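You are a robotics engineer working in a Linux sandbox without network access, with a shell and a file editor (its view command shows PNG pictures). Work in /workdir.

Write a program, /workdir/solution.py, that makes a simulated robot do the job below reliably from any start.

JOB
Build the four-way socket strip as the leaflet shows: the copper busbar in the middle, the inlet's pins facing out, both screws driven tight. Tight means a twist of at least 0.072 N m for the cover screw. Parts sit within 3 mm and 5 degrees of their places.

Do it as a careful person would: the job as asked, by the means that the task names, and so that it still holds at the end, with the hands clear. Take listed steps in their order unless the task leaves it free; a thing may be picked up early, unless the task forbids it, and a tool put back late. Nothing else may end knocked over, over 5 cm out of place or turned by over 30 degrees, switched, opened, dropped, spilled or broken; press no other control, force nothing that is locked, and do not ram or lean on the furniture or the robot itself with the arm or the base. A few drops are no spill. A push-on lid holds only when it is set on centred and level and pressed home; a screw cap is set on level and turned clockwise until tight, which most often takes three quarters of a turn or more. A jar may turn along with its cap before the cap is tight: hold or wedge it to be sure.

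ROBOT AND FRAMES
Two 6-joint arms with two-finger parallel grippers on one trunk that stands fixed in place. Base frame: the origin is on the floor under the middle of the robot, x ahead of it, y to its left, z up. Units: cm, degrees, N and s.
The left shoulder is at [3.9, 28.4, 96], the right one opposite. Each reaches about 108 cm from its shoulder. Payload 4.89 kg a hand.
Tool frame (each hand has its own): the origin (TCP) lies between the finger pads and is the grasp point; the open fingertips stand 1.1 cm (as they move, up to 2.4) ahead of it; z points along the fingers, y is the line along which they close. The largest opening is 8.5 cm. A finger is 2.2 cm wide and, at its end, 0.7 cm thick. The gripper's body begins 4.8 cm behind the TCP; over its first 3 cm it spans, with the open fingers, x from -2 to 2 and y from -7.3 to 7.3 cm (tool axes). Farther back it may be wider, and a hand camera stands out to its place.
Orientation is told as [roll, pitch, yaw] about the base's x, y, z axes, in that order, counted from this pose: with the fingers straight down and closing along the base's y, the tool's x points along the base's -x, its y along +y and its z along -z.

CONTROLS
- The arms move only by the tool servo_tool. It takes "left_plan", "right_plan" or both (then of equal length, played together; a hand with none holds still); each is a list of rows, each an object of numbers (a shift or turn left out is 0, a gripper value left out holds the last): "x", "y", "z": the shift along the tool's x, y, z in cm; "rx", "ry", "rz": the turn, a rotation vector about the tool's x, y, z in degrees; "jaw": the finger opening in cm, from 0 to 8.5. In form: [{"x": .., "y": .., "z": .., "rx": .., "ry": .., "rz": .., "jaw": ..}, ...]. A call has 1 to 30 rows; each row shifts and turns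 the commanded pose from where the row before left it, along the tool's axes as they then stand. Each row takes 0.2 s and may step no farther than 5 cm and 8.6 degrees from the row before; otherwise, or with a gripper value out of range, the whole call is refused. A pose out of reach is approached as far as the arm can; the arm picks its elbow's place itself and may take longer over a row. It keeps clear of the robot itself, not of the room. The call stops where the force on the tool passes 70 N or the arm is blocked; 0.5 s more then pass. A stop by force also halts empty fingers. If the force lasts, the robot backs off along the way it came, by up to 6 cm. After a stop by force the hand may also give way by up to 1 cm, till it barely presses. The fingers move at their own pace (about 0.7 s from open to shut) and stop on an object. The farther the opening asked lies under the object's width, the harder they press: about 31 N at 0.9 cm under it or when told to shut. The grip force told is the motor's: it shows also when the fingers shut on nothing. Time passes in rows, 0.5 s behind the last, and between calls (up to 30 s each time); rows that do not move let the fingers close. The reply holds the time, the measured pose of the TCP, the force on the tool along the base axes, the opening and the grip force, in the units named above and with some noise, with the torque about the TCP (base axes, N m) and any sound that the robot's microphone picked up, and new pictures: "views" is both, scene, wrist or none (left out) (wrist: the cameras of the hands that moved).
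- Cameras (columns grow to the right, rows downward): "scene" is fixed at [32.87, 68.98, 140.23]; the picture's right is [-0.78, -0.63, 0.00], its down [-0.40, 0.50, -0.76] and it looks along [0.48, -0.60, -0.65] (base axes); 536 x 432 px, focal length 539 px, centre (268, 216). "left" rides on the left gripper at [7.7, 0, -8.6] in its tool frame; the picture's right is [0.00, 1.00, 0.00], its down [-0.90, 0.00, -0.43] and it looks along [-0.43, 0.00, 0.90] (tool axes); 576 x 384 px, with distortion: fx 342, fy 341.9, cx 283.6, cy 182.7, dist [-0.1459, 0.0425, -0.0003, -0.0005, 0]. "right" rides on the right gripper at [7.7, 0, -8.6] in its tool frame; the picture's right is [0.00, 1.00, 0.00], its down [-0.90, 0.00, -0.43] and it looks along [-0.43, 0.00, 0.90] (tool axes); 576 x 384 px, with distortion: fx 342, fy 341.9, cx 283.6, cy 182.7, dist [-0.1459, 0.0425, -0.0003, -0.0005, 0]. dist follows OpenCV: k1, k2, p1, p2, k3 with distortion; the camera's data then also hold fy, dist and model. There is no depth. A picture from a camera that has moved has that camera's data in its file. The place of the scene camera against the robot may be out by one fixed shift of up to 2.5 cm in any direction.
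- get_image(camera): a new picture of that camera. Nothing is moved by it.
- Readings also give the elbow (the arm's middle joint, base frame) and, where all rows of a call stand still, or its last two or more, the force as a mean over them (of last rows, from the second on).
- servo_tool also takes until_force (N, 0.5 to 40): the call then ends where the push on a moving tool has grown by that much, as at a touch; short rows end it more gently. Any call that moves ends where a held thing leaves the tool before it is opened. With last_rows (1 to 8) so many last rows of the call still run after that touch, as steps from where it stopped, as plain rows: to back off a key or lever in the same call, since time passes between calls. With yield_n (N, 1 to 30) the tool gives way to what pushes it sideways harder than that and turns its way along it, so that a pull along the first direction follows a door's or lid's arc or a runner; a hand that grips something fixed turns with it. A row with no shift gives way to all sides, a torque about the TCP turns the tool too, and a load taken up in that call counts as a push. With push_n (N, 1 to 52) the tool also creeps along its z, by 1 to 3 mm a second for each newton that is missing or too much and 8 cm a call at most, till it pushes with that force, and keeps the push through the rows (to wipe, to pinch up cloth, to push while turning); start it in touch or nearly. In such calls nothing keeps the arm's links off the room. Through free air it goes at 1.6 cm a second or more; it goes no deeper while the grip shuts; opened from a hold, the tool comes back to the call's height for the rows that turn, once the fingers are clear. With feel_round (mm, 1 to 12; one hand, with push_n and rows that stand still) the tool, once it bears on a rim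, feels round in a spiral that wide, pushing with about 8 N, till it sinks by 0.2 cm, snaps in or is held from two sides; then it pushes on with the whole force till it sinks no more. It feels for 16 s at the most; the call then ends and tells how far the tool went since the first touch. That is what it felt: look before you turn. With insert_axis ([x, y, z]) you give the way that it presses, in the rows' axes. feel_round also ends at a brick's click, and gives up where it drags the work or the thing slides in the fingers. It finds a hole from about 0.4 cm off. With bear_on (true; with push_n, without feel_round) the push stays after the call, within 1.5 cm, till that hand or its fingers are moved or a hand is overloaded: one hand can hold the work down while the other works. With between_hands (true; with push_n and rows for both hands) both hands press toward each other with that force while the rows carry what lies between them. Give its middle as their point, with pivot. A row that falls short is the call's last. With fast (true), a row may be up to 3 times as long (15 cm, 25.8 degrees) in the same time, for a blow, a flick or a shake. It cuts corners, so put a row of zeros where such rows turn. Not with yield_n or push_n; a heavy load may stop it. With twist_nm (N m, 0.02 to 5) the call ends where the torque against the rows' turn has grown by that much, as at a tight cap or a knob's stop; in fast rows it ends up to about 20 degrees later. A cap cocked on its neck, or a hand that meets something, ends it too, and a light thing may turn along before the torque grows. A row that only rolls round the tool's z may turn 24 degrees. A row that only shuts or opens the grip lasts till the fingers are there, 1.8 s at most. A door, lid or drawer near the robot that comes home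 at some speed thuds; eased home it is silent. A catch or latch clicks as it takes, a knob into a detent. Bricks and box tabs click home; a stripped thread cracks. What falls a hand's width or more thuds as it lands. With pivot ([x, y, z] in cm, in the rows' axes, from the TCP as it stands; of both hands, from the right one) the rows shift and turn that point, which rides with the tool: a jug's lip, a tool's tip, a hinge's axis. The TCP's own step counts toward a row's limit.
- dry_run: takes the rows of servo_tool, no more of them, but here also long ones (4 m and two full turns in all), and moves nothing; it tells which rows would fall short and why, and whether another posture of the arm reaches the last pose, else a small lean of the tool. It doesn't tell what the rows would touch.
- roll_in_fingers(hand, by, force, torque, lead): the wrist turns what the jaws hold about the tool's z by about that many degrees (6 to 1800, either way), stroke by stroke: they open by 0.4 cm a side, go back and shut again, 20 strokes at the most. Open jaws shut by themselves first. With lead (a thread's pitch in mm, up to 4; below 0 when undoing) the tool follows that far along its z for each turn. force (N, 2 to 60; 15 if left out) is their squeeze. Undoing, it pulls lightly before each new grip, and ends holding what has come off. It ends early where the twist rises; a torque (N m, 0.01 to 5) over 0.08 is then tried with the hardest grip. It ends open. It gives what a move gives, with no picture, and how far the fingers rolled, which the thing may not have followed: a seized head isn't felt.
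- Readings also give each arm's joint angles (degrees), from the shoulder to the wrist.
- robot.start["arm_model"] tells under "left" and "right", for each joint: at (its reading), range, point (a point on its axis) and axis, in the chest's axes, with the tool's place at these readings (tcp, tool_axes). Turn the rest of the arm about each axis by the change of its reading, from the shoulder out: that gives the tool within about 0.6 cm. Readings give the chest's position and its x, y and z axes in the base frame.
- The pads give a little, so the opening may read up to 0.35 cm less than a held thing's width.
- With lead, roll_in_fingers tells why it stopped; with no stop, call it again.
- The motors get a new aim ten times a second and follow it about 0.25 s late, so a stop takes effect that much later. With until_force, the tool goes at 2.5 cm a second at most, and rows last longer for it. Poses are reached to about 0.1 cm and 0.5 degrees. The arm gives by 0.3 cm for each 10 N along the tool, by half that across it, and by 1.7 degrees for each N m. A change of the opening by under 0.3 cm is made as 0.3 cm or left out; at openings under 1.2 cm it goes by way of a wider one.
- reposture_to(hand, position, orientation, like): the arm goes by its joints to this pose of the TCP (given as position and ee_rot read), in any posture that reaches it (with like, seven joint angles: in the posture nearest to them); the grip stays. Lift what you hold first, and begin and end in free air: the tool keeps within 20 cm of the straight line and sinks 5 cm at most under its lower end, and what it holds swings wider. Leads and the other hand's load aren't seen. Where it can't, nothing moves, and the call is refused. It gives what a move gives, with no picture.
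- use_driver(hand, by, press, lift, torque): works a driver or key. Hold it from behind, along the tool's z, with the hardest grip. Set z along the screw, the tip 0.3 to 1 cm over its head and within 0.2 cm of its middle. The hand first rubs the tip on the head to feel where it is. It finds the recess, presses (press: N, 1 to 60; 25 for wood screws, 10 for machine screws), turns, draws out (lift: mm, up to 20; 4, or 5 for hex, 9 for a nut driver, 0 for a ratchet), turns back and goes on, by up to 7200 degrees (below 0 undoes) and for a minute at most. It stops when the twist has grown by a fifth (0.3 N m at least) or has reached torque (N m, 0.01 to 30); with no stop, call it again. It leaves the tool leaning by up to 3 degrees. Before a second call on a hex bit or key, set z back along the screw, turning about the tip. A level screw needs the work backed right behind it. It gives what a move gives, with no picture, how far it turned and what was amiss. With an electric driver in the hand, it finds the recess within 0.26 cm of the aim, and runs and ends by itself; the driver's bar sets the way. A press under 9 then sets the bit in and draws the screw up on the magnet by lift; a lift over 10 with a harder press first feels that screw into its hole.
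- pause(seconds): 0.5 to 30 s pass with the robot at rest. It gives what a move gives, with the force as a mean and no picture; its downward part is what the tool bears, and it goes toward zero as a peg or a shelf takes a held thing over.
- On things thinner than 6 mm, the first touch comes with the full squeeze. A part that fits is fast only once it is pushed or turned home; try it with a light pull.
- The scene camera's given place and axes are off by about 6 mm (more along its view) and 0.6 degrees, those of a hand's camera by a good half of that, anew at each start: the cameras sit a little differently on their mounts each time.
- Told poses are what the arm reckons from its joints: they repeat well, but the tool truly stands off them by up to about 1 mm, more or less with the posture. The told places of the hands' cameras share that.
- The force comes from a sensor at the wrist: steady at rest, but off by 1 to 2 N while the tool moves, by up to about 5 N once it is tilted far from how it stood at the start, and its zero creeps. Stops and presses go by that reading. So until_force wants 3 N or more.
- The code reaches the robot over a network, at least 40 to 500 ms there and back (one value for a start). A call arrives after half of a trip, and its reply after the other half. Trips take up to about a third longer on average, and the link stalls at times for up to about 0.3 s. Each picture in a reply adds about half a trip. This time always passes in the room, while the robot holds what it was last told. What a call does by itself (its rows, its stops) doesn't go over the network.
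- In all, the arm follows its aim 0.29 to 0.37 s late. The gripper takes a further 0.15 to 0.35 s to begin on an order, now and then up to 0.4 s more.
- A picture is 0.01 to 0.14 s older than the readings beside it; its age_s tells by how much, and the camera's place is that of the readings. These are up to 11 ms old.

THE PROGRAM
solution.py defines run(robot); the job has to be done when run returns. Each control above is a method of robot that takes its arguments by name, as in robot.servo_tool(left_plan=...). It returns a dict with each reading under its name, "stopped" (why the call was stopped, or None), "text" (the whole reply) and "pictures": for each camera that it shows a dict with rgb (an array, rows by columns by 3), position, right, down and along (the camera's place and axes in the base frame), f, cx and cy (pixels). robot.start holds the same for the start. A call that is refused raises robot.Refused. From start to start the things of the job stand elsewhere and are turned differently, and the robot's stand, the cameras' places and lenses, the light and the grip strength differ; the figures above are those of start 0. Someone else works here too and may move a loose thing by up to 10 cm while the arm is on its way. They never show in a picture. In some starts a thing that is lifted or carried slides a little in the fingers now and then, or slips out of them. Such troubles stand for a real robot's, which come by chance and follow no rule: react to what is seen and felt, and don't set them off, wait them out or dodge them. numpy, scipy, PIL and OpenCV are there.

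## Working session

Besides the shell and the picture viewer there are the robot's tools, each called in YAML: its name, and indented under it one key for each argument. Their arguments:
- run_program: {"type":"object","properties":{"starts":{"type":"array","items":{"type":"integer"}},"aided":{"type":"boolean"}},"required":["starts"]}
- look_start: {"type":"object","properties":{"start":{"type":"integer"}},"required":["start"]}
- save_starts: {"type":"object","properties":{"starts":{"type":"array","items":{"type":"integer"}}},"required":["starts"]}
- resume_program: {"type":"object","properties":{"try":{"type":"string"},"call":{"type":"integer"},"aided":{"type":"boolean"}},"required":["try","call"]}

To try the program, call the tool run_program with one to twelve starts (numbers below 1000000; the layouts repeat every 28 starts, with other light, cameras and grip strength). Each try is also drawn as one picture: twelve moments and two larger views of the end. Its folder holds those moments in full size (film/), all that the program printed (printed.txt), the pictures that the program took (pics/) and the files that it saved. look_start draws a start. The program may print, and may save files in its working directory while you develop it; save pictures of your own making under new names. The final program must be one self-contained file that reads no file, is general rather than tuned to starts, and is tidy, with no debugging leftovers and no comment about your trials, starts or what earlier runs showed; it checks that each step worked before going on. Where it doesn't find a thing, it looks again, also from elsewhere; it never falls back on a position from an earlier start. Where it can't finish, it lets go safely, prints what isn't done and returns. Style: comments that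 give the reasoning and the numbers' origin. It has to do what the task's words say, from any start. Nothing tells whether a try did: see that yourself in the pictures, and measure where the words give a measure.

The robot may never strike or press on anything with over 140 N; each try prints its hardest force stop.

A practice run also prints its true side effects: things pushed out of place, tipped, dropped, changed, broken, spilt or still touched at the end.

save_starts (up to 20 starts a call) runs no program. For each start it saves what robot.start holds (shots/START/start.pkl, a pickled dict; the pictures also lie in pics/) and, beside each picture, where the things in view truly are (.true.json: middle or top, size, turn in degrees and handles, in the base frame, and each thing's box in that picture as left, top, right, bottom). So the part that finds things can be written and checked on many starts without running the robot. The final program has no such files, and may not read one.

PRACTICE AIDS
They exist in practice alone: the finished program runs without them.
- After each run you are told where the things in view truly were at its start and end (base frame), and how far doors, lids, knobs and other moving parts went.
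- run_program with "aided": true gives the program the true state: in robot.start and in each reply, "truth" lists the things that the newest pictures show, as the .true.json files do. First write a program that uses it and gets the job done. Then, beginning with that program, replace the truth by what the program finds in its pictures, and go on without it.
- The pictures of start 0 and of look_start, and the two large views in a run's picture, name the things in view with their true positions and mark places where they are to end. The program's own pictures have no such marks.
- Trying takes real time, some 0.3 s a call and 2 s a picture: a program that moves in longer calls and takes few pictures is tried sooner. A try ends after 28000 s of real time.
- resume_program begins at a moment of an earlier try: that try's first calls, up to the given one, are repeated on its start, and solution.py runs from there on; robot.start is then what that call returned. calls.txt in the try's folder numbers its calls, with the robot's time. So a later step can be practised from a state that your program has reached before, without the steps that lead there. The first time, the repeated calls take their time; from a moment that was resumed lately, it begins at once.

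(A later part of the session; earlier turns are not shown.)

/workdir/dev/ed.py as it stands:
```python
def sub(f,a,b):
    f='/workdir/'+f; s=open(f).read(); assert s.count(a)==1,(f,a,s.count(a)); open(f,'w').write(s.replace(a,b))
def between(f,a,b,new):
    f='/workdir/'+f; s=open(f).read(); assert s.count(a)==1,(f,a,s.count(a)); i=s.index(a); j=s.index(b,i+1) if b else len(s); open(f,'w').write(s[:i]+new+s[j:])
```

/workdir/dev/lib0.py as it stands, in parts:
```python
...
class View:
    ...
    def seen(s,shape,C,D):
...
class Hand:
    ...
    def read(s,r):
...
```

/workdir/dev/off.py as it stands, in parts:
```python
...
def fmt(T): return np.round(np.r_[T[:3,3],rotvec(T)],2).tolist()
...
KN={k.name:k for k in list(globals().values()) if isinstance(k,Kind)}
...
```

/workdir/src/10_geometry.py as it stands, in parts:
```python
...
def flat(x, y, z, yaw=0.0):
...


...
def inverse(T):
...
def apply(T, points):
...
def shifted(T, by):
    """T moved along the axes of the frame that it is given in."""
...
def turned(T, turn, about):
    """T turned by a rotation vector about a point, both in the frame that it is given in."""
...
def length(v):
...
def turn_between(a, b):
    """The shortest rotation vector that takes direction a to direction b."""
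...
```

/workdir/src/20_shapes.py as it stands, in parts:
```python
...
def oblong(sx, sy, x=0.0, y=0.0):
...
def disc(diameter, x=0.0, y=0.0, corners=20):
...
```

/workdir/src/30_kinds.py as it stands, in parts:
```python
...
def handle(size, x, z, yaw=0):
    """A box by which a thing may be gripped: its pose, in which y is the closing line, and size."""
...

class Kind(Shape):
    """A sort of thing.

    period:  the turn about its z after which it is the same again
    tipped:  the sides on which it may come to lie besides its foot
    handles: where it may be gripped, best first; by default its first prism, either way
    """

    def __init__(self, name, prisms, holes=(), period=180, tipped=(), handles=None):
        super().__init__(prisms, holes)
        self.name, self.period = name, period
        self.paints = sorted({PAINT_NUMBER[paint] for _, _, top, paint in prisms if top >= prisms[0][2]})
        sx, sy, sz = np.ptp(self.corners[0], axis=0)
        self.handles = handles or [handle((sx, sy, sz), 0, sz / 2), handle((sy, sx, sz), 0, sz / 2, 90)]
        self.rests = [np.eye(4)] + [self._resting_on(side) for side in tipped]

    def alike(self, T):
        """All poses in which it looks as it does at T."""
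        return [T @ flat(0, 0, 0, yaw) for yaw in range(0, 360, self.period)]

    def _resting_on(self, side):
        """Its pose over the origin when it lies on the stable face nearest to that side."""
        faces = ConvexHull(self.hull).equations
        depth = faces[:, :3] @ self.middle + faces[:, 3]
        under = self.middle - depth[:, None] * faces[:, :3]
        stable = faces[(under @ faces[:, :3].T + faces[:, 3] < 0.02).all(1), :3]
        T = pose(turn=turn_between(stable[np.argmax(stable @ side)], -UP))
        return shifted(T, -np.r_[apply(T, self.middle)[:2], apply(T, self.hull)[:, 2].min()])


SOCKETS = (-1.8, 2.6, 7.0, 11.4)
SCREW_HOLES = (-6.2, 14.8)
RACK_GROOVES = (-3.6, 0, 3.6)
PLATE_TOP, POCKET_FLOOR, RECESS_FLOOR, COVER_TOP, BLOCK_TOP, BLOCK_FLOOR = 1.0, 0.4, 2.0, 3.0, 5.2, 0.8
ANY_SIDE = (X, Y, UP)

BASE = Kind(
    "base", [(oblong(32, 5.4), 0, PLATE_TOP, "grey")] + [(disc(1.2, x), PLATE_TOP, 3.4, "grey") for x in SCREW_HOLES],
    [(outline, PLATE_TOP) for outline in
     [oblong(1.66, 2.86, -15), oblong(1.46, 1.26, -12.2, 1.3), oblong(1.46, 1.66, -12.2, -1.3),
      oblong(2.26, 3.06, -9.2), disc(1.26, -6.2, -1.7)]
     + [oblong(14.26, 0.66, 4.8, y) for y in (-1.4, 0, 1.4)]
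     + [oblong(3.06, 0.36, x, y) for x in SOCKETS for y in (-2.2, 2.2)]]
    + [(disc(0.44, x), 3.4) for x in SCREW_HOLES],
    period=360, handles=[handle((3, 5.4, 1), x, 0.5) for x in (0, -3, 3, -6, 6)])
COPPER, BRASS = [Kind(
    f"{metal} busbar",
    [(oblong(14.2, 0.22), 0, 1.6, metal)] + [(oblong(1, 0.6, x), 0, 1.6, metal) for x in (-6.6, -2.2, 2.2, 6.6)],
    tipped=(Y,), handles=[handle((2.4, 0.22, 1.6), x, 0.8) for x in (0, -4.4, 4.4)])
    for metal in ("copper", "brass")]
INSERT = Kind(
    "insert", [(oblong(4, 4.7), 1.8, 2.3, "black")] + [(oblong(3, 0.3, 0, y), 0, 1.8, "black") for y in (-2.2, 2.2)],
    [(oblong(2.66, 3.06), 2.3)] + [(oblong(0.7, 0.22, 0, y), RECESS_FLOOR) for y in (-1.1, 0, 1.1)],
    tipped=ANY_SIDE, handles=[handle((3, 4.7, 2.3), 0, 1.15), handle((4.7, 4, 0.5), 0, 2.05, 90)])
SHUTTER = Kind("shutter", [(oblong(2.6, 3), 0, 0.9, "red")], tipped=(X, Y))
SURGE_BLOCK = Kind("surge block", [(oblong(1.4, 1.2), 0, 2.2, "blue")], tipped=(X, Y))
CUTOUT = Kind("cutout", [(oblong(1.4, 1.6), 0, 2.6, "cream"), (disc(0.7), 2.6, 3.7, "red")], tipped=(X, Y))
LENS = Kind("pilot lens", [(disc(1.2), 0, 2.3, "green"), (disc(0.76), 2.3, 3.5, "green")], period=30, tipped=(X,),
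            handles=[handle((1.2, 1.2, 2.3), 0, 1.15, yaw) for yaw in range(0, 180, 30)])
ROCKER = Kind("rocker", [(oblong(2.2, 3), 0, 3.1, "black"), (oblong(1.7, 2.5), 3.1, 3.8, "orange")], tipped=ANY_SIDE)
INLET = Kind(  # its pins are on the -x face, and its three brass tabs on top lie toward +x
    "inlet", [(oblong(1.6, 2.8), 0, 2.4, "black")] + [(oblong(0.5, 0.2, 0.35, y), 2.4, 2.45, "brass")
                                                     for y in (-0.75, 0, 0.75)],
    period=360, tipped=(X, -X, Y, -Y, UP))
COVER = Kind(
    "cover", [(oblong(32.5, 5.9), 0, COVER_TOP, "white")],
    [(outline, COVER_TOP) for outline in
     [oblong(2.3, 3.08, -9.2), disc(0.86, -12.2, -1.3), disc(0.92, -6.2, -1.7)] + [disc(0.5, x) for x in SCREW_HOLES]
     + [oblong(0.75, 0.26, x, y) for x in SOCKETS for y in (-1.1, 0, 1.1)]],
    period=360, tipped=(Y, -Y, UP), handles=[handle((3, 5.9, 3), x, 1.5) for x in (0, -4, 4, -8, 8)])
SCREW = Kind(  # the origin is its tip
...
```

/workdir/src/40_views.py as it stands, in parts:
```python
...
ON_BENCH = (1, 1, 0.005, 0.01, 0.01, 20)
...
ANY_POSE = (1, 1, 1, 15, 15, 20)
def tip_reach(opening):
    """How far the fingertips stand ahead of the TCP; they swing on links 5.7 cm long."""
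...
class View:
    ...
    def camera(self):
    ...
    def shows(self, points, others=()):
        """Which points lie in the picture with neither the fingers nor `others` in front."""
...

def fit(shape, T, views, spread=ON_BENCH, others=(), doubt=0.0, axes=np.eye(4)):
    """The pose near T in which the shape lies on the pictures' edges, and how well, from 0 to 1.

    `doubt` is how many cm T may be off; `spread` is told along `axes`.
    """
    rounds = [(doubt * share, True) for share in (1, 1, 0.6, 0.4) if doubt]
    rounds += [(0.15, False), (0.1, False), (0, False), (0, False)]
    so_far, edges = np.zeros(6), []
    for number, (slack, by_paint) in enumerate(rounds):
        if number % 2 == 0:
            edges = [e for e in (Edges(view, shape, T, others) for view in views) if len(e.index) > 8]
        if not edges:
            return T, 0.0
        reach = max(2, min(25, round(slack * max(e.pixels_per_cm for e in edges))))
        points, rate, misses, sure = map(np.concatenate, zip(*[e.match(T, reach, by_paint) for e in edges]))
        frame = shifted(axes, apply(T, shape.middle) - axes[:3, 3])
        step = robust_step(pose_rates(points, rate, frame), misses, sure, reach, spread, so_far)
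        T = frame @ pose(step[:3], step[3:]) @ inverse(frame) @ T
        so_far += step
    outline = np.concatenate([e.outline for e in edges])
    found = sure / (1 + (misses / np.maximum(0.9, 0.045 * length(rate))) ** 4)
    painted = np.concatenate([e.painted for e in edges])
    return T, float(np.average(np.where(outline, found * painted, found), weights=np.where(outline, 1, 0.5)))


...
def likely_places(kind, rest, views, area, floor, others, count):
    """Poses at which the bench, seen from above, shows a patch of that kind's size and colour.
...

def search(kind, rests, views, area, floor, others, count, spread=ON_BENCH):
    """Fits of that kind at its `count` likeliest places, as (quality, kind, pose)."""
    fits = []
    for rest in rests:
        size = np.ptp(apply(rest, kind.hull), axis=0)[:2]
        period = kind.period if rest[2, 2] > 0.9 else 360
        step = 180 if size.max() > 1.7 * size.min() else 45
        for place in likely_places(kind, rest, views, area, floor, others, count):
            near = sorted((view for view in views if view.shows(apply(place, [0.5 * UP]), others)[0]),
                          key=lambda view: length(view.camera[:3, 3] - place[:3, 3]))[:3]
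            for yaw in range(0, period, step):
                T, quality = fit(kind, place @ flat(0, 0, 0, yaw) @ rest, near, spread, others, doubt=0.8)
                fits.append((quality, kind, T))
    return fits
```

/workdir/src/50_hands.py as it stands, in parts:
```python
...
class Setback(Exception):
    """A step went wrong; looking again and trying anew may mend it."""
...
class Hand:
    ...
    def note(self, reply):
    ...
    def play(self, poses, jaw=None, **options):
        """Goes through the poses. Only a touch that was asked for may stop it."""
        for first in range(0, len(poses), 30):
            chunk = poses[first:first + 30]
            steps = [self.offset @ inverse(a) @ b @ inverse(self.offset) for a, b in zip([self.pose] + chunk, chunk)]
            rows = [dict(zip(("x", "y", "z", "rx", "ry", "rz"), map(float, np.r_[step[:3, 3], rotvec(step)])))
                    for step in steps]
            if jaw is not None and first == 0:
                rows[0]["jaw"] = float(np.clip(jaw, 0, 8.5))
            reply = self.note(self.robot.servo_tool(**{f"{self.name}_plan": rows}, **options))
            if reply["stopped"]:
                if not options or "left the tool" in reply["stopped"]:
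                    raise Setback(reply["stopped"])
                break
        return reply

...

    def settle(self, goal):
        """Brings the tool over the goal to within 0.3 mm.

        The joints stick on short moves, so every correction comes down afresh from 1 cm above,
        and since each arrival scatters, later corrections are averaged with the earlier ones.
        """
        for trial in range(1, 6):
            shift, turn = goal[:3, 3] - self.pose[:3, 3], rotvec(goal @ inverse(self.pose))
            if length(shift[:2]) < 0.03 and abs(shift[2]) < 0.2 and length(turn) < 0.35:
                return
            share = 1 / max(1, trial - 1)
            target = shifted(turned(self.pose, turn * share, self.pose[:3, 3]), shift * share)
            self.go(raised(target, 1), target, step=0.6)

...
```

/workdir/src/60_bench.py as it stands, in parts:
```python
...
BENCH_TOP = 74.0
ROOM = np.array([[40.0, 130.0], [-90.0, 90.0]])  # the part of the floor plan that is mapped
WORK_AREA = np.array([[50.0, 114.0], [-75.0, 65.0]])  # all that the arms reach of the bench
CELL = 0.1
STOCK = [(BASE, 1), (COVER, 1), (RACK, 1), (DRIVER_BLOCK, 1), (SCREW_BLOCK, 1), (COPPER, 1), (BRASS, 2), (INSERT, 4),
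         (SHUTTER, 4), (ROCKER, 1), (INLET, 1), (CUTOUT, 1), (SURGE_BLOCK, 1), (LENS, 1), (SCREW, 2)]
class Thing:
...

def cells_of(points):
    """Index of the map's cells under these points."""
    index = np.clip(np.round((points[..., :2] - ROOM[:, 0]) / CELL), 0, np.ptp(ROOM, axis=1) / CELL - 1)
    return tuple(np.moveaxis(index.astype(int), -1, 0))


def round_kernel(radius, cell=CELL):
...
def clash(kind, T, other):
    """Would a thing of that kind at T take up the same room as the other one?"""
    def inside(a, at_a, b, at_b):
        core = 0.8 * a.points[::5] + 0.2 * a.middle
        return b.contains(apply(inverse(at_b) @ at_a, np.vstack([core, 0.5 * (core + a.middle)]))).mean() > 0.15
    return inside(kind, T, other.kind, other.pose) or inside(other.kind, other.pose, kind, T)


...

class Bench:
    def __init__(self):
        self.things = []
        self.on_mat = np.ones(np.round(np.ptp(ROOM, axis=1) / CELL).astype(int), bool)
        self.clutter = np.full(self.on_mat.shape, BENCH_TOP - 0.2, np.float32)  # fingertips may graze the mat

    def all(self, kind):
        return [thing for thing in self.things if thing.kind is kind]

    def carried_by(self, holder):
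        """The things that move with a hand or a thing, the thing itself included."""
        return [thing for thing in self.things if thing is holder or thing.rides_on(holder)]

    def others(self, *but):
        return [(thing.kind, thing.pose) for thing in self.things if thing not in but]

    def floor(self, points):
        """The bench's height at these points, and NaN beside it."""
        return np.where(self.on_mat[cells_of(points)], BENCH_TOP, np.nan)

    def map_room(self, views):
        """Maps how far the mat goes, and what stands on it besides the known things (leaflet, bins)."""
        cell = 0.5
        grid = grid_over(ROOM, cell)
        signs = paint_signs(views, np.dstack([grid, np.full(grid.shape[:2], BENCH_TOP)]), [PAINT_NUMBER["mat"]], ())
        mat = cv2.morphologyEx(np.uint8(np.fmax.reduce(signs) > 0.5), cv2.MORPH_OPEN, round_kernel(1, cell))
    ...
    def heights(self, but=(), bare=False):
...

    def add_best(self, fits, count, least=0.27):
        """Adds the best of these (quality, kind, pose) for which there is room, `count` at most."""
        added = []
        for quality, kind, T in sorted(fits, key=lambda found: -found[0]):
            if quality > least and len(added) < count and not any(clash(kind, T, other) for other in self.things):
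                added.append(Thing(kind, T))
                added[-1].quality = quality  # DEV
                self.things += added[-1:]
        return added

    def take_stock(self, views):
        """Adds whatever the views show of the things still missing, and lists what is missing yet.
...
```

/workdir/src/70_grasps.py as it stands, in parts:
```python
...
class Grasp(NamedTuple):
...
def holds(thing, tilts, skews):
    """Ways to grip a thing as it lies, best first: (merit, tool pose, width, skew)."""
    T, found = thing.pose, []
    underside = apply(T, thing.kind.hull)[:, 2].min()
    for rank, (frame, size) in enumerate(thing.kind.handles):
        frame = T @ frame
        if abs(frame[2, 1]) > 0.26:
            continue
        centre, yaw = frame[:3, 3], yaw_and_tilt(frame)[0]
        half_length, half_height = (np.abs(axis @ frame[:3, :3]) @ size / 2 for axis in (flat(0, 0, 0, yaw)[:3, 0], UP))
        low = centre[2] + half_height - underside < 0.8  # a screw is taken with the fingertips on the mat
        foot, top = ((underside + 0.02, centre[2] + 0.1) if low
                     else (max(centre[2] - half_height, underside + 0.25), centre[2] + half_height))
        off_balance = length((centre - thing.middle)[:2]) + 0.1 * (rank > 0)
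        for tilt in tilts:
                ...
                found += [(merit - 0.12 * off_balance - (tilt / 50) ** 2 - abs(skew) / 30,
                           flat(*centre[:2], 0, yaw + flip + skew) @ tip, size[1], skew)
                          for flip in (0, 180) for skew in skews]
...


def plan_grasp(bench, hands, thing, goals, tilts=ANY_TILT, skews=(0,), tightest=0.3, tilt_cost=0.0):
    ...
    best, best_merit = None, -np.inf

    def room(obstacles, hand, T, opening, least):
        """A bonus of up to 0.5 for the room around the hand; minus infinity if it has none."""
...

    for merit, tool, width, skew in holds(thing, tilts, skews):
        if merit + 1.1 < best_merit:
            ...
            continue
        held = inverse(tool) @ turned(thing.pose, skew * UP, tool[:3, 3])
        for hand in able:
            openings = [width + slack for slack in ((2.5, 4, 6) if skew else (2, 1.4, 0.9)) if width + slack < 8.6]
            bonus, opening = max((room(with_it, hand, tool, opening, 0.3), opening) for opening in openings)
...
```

View /workdir/tmp/a.png

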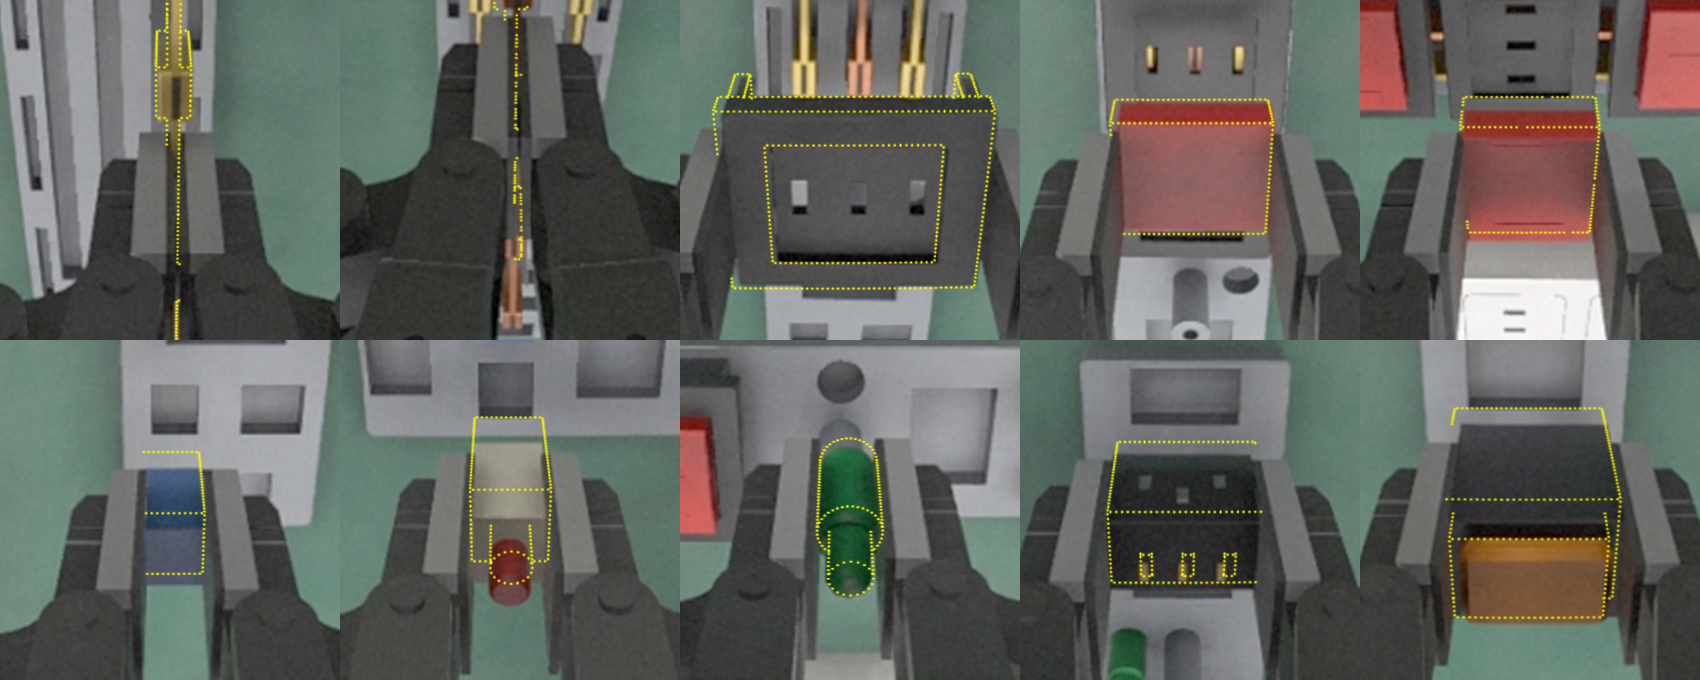

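```bash
cd /workdir && export OMP_NUM_THREADS=1 OPENBLAS_NUM_THREADS=1 && cp -r src tmp/src_ctx4a && python3 - <<'EOF'
exec(open('/workdir/dev/ed.py').read())
# ---- kinds
between('src/30_kinds.py','class Kind(Shape):','    def alike','''class Kind(Shape):
    """A sort of thing.

    period:  the turn about its z after which it is the same again
    lies_on: the sides on which it can lie, the usual one first
    handles: where it may be gripped, best first; by default its first prism, either way
    """

    def __init__(self, name, prisms, holes=(), period=180, lies_on=(-UP,), handles=None):
        super().__init__(prisms, holes)
        self.name, self.period = name, period
        self.paints = sorted({PAINT_NUMBER[paint] for _, _, top, paint in prisms if top >= prisms[0][2]})
        sx, sy, sz = np.ptp(self.corners[0], axis=0)
        self.handles = handles or [handle((sx, sy, sz), 0, sz / 2), handle((sy, sx, sz), 0, sz / 2, 90)]
        self.rests = [self._resting_on(side) for side in lies_on]

''')
sub('src/30_kinds.py','''        T = pose(turn=turn_between(stable[np.argmax(stable @ side)], -UP))
''','''        T = pose(turn=turn_between(stable[np.argmax(stable @ side)], -UP))
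''')
between('src/30_kinds.py','SOCKETS = ',None,'''SOCKETS = (-1.8, 2.6, 7.0, 11.4)
SCREW_HOLES = (-6.2, 14.8)
RACK_GROOVES = (-3.6, 0, 3.6)
PLATE_TOP, POCKET_FLOOR, RECESS_FLOOR = 1.0, 0.4, 2.0
COVER_SEAT, STRIP_TOP = 0.7, 3.7
BLOCK_FLOOR, BLOCK_TOP = 0.8, 5.2
SCREW_LENGTH = 2.3
FOOT_OR_SIDE = (-UP, X, Y)
COVER_HOLES = ([oblong(2.3, 3.08, -9.2), disc(0.86, -12.2, -1.3), disc(0.92, -6.2, -1.7)]
               + [disc(0.52, x) for x in SCREW_HOLES]
               + [oblong(0.77, 0.28, x, y) for x in SOCKETS for y in (-1.1, 0, 1.1)])

BASE = Kind(
    "base", [(oblong(32, 5.4), 0, PLATE_TOP, "grey")] + [(disc(1.2, x), PLATE_TOP, 3.4, "grey") for x in SCREW_HOLES],
    [(outline, PLATE_TOP) for outline in
     [oblong(1.66, 2.86, -15), oblong(1.46, 1.26, -12.2, 1.3), oblong(1.46, 1.66, -12.2, -1.3),
      oblong(2.26, 3.06, -9.2), disc(1.26, -6.2, -1.7)]
     + [oblong(14.26, 0.66, 4.8, y) for y in (-1.4, 0, 1.4)]
     + [oblong(3.06, 0.36, x, y) for x in SOCKETS for y in (-2.2, 2.2)]]
    + [(disc(0.44, x), 3.4) for x in SCREW_HOLES],
    period=360, handles=[handle((3, 5.4, 1), x, 0.5) for x in (0, -3, 3, -6, 6)])
COPPER, BRASS = [Kind(
    f"{metal} busbar",
    [(oblong(14.2, 0.22), 0, 1.6, metal)] + [(oblong(1, 0.6, x), 0, 1.6, metal) for x in (-6.6, -2.2, 2.2, 6.6)],
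    lies_on=(-UP, Y), handles=[handle((2.4, 0.22, 1.6), x, 0.8) for x in (0, -4.4, 4.4)])
    for metal in ("copper", "brass")]
INSERT = Kind(
    "insert", [(oblong(4, 4.7), 1.8, 2.3, "black")] + [(oblong(3, 0.3, 0, y), 0, 1.8, "black") for y in (-2.2, 2.2)],
    [(oblong(2.66, 3.06), 2.3)] + [(oblong(0.7, 0.22, 0, y), RECESS_FLOOR) for y in (-1.1, 0, 1.1)],
    lies_on=(*FOOT_OR_SIDE, UP), handles=[handle((3, 4.7, 2.3), 0, 1.15), handle((4.7, 4, 0.5), 0, 2.05, 90)])
SHUTTER = Kind("shutter", [(oblong(2.6, 3), 0, 0.95, "red")], lies_on=FOOT_OR_SIDE)
SURGE_BLOCK = Kind("surge block", [(oblong(1.4, 1.2), 0, 2.2, "blue")], lies_on=FOOT_OR_SIDE)
CUTOUT = Kind("cutout", [(oblong(1.4, 1.6), 0, 2.6, "cream"), (disc(0.7), 2.6, 3.7, "red")], lies_on=FOOT_OR_SIDE)
LENS = Kind("pilot lens", [(disc(1.2), 0, 2.3, "green"), (disc(0.76), 2.3, 3.5, "green")], period=18, lies_on=(-UP, X),
            handles=[handle((1.2, 1.2, 2.3), 0, 1.15, yaw) for yaw in range(0, 180, 18)])
ROCKER = Kind("rocker", [(oblong(2.2, 3), 0, 3.1, "black"), (oblong(1.7, 2.5), 3.1, 3.8, "orange")],
              lies_on=(*FOOT_OR_SIDE, UP))
INLET = Kind(  # its pins are on the -x face, and its three brass tabs on top lie toward +x
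    "inlet", [(oblong(1.6, 2.8), 0, 2.4, "black")] + [(oblong(0.5, 0.2, 0.35, y), 2.4, 2.45, "brass")
                                                     for y in (-0.75, 0, 0.75)],
    period=360, lies_on=(*FOOT_OR_SIDE, -X, -Y, UP))
COVER = Kind("cover", [(oblong(32.5, 5.9), 0, 3, "white")], [(outline, 3) for outline in COVER_HOLES], period=360,
             lies_on=(-UP, Y, -Y, UP), handles=[handle((3, 5.9, 3), x, 1.5) for x in (0, -4, 4, -8, 8)])
STRIP = Kind(  # the base with its cover on
    "strip", [(oblong(32.5, 5.9), COVER_SEAT, STRIP_TOP, "white"), (oblong(32, 5.4), 0, COVER_SEAT, "grey"),
              (oblong(1.7, 2.5, -9.2), STRIP_TOP, 4.2, "orange"), (disc(0.7, -12.2, -1.3), STRIP_TOP, 4.1, "red"),
              (disc(0.76, -6.2, -1.7), STRIP_TOP, 3.9, "green")],
    [(outline, STRIP_TOP) for outline in COVER_HOLES], period=360)
SCREW = Kind(  # the origin is its tip
    "screw", [(disc(0.7), 2, SCREW_LENGTH, "steel"), (disc(0.4), 0, 2, "steel")], period=18, lies_on=(X,),
    handles=[handle((0.7, 0.7, 0.3), 0, 2.15)])
DRIVER = Kind(  # the origin is its tip
    "screwdriver", [(disc(2.56, corners=6), 8.7, 14.1, "yellow"), (disc(1.9), 6.9, 8.1, "black"),
                    (disc(0.5), 0.3, 6.9, "steel")],
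    period=60, lies_on=(X,),
    handles=[handle((1.3, 2.22, 5.4), 0, 11.4, yaw) for yaw in (30, 90, 150)] + [handle((0.6, 2.56, 5.4), 0, 11.4)])
DRIVER_BLOCK = Kind("screwdriver's block", [(oblong(6.8, 6.8), 0, BLOCK_TOP, "wood")], [(disc(0.56), BLOCK_TOP)],
                    period=90)
SCREW_BLOCK = Kind("screw block", [(oblong(9, 5), 0, 1.2, "wood")], [(disc(0.45, x), 1.2) for x in (-2.25, 2.25)])
RACK = Kind("busbar rack", [(oblong(16.5, 10), 0, 1, "wood")], [(oblong(14.3, 0.66, 0, y), 1) for y in RACK_GROOVES])
''')
# ---- views
sub('src/40_views.py','''def fit(shape, T, views, spread=ON_BENCH, others=(), doubt=0.0, axes=np.eye(4)):
    """The pose near T in which the shape lies on the pictures' edges, and how well, from 0 to 1.

    `doubt` is how many cm T may be off; `spread` is told along `axes`.
    """''','''def fit(shape, T, views, spread=ON_BENCH, others=(), doubt=0.0, frame=None):
    """The pose near T in which the shape lies on the pictures' edges, and how well, from 0 to 1.

    `doubt` is how many cm T may be off. `spread` is told in `frame`, or about the shape's middle.
    """
    frame = pose(apply(T, shape.middle)) if frame is None else frame''')
sub('src/40_views.py','''        frame = shifted(axes, apply(T, shape.middle) - axes[:3, 3])
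''','')
sub('src/40_views.py','''        so_far += step
    outline =''','''        frame = frame @ pose(step[:3])
        so_far += step
    outline =''')
between('src/40_views.py','def search(',None,'''def search(kind, rests, views, area, floor, others, count, spread=ON_BENCH):
    """Fits of that kind at its `count` likeliest places for each way to lie, as (quality, pose).

    Unless it is sought on the bench only, just the things of its own colour are masked.
    """
    masked = [(other, T) for other, T in others if spread is ON_BENCH or set(other.paints) & set(kind.paints)]
    fits = []
    for rest in rests:
        size = np.ptp(apply(rest, kind.hull), axis=0)[:2]
        period = kind.period if abs(rest[2, 2]) > 0.9 else 360
        step = 180 if size.max() > 1.7 * size.min() else 45
        for place in likely_places(kind, rest, views, area, floor, masked, count):
            near = sorted((view for view in views if view.shows(apply(place, [0.5 * UP]), others)[0]),
                          key=lambda view: length(view.camera[:3, 3] - place[:3, 3]))[:3]
            for yaw in range(0, period, step):
                fits.append(fit(kind, place @ flat(0, 0, 0, yaw) @ rest, near, spread, others, doubt=0.8)[::-1])
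    return fits
''')
# ---- hands
sub('src/50_hands.py','''            reply = self.note(self.robot.servo_tool(**{f"{self.name}_plan": rows}, **options))
''','''            try:
                reply = self.note(self.robot.servo_tool(**{f"{self.name}_plan": rows}, **options))
            except self.robot.Refused as refusal:
                raise Setback(str(refusal)) from refusal
''')
sub('src/50_hands.py','''    def settle(self, goal):
        """Brings the tool over the goal to within 0.3 mm.
''','''    def settle(self, goal, radius):
        """Brings the tool over the goal to within 0.3 mm, and points `radius` from it nearly as well.
''')
sub('src/50_hands.py',"length(turn) < 0.35:","length(turn) < min(0.35, 3 / radius):")
# ---- bench
between('src/60_bench.py','STOCK = ','def cells_of','''STOCK = ([BASE, COVER, RACK, DRIVER_BLOCK, SCREW_BLOCK, DRIVER, COPPER, BRASS, BRASS] + 4 * [INSERT] + 4 * [SHUTTER]
         + [ROCKER, INLET, CUTOUT, SURGE_BLOCK, LENS, SCREW, SCREW])


class Thing:
    """A thing whose pose follows its holder: a hand, another thing or None. It is lost until seen."""

    def __init__(self, kind):
        self.kind, self.holder, self.local, self.lost = kind, None, np.eye(4), True

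    def put(self, T, holder=None):
        self.holder, self.local, self.lost = holder, inverse(holder.pose) @ T if holder else T, False

    def lose(self):
        self.put(self.pose)
        self.lost = True

    @property
    def pose(self):
        return self.holder.pose @ self.local if self.holder else self.local

    @property
    def middle(self):
        return apply(self.pose, self.kind.middle)

    @property
    def root(self):
        """The thing at the bottom of the stack that this one is part of."""
        return self.holder.root if isinstance(self.holder, Thing) else self

    def rides_on(self, holder):
        return self.holder is holder or isinstance(self.holder, Thing) and self.holder.rides_on(holder)


''')
between('src/60_bench.py','class Bench:','    def carried_by','''class Bench:
    def __init__(self):
        self.stock = [Thing(kind) for kind in STOCK]
        self.on_mat = np.ones(np.round(np.ptp(ROOM, axis=1) / CELL).astype(int), bool)
        self.clutter = np.full(self.on_mat.shape, BENCH_TOP - 0.2, np.float32)  # fingertips may graze the mat

    @property
    def things(self):
        return [thing for thing in self.stock if not thing.root.lost]

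    @property
    def lost(self):
        return [thing for thing in self.stock if thing.lost]

    def all(self, kind):
        return [thing for thing in self.stock if thing.kind is kind]

''')
sub('src/60_bench.py',"return [thing for thing in self.things if thing is holder or thing.rides_on(holder)]","return [thing for thing in self.stock if thing is holder or thing.rides_on(holder)]")
between('src/60_bench.py','    def add_best',None,'''    def take_stock(self, views, area=WORK_AREA, least=0.27, fallen=False):
        """Seeks the lost things in these views; `fallen` ones also tipped over or on top of others.

        Large things come first, so that they are no longer mistaken for small ones.
        """
        for kind in dict.fromkeys(thing.kind for thing in self.lost):
            self._accept(kind, self._in_holder(kind, views), 0.45)
            if any(thing.lost for thing in self.all(kind)):
                count = len(self.all(kind)) + 3
                fits = search(kind, kind.rests[:None if fallen else 1], views, area, self.floor, self.others(), count)
                if fallen:
                    tops = cv2.dilate(self.heights(bare=True), round_kernel(0.4))
                    beside = cv2.dilate(tops, round_kernel(1.5)) > 0
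                    tops = np.where(beside, np.maximum(tops, BENCH_TOP), np.nan)
                    # A freer fit is always a little better, hence the handicap.
                    fits += [(quality - 0.08, T) for quality, T in search(
                        kind, kind.rests, views, area, lambda points: tops[cells_of(points)], self.others(), 3, ANY_POSE)]
                self._accept(kind, fits, least)

    def _accept(self, kind, fits, least):
        """Gives the lost things of that kind the best of these places at which there is room."""
        for quality, T in sorted(fits, key=lambda found: -found[0]):
            thing = next((thing for thing in self.all(kind) if thing.lost), None)
            if thing and quality > least and not any(clash(kind, T, other) for other in self.things):
                thing.put(T, self.all(DRIVER_BLOCK)[0] if kind is DRIVER and T[2, 2] > 0.9 else None)
                thing.quality = quality  # DEV

    def _in_holder(self, kind, views):
        """Fits of the screwdriver in its block, or of a busbar in the rack."""
        def tried(shape, T):
            return fit(shape, T, views, ON_BENCH, self.others(), doubt=0.6)[::-1]

        fits = []
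        for holder in self.things:
            if kind is DRIVER and holder.kind is DRIVER_BLOCK:
                fits += [tried(DRIVER, holder.pose @ flat(0, 0, BLOCK_FLOOR, yaw)) for yaw in (0, 30)]
            if kind in (COPPER, BRASS) and holder.kind is RACK:
                for y in RACK_GROOVES:
                    metals = {metal: tried(metal, holder.pose @ pose((0, y, POCKET_FLOOR))) for metal in (COPPER, BRASS)}
                    fits += [metals[kind]] * (metals[kind] is max(metals.values(), key=lambda found: found[0]))
        return fits
''')
sub('src/60_bench.py','''    """Would a thing of that kind at T take up the same room as the other one?"""''','''    """Would a thing of that kind at T take up the same room as the other one? Pockets don't count."""''')
sub('src/60_bench.py','''    return inside(kind, T, other.kind, other.pose) or inside(other.kind, other.pose, kind, T)''','''    if other.kind in (BASE, RACK, DRIVER_BLOCK) and T[2, 3] > BENCH_TOP + 0.2:
        return False
    return inside(kind, T, other.kind, other.pose) or inside(other.kind, other.pose, kind, T)''')
# ---- grasps
sub('src/70_grasps.py','''    """Ways to grip a thing as it lies, best first: (merit, tool pose, width, skew)."""''','''    """Ways to grip a thing as it lies, best first: (merit, tool pose, width, normal of the gripped faces)."""''')
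sub('src/70_grasps.py',"if abs(frame[2, 1]) > 0.26:","if abs(frame[2, 1]) > 0.45:")
sub('src/70_grasps.py',"flat(*centre[:2], 0, yaw + flip + skew) @ tip, size[1], skew)","flat(*centre[:2], 0, yaw + flip + skew) @ tip, size[1], frame[:3, 1] * (-1 if flip else 1))")
sub('src/70_grasps.py',"off_balance = length((centre - thing.middle)[:2]) + 0.1 * (rank > 0)","off_balance = length((centre - thing.middle)[:2]) + 0.1 * (rank > 0) + 10 * abs(frame[2, 1])")
sub('src/70_grasps.py',"for merit, tool, width, skew in holds(","for merit, tool, width, normal in holds(")
sub('src/70_grasps.py',"""        held = inverse(tool) @ turned(thing.pose, skew * UP, tool[:3, 3])
""","""        squaring = turn_between(normal, tool[:3, 1])
        held = inverse(tool) @ turned(thing.pose, squaring, apply(tool, tip_reach(width) * UP))
        slacks = (2.5, 4, 6) if length(squaring) > 10 else (2, 1.4, 0.9)
""")
sub('src/70_grasps.py',"for slack in ((2.5, 4, 6) if skew else (2, 1.4, 0.9)) if width + slack < 8.6]","for slack in slacks if width + slack < 8.6]")
EOF
python3 -c "
exec(open('/workdir/dev/off.py').read())
for k in KN.values(): print(k.name,[fmt(r) for r in k.rests][:3])"
```

```text
base [[0.0, 0.0, 0.0, 0.0, 0.0, 0.0]]
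copper busbar [[0.0, 0.0, 0.0, 0.0, 0.0, 0.0], [0.0, -0.8, 0.3, -90.0, -0.0, -0.0]]
brass busbar [[0.0, 0.0, 0.0, 0.0, 0.0, 0.0], [0.0, -0.8, 0.3, -90.0, -0.0, -0.0]]
insert [[0.0, 0.0, 0.0, 0.0, 0.0, 0.0], [-1.11, 0.0, 1.45, 0.0, 74.48, 0.0], [0.0, -1.15, 2.35, -90.0, -0.0, -0.0]]
shutter [[0.0, 0.0, 0.0, 0.0, 0.0, 0.0], [-0.48, 0.0, 1.3, 0.0, 90.0, 0.0], [0.0, -0.48, 1.5, -90.0, -0.0, -0.0]]
surge block [[0.0, 0.0, 0.0, 0.0, 0.0, 0.0], [-1.1, 0.0, 0.7, 0.0, 90.0, 0.0], [0.0, -1.1, 0.6, -90.0, -0.0, -0.0]]
cutout [[0.0, 0.0, 0.0, 0.0, 0.0, 0.0], [-1.85, 0.0, 0.7, 0.0, 90.0, 0.0], [0.0, -1.85, 0.8, -90.0, -0.0, -0.0]]
pilot lens [[0.0, 0.0, 0.0, 0.0, 0.0, 0.0], [-1.75, 0.0, 0.59, 0.0, 90.0, 0.0]]
rocker [[0.0, 0.0, 0.0, 0.0, 0.0, 0.0], [-1.9, 0.0, 1.1, 0.0, 90.0, 0.0], [0.0, -1.9, 1.5, -90.0, -0.0, -0.0]]
inlet [[0.0, 0.0, 0.0, 0.0, 0.0, 0.0], [-1.23, 0.0, 0.8, 0.0, 90.0, 0.0], [0.0, -1.23, 1.4, -90.0, -0.0, -0.0]]
cover [[0.0, 0.0, 0.0, 0.0, 0.0, 0.0], [0.0, -1.5, 2.95, -90.0, -0.0, -0.0], [0.0, 1.5, 2.95, 90.0, 0.0, 0.0]]
strip [[0.0, 0.0, 0.0, 0.0, 0.0, 0.0]]
screw [[-1.15, 0.0, 0.2, 0.0, 85.76, 0.0]]
screwdriver [[-7.17, 0.0, 0.28, 0.0, 84.6, 0.0]]
screwdriver's block [[0.0, 0.0, 0.0, 0.0, 0.0, 0.0]]
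screw block [[0.0, 0.0, 0.0, 0.0, 0.0, 0.0]]
busbar rack [[0.0, 0.0, 0.0, 0.0, 0.0, 0.0]]
```

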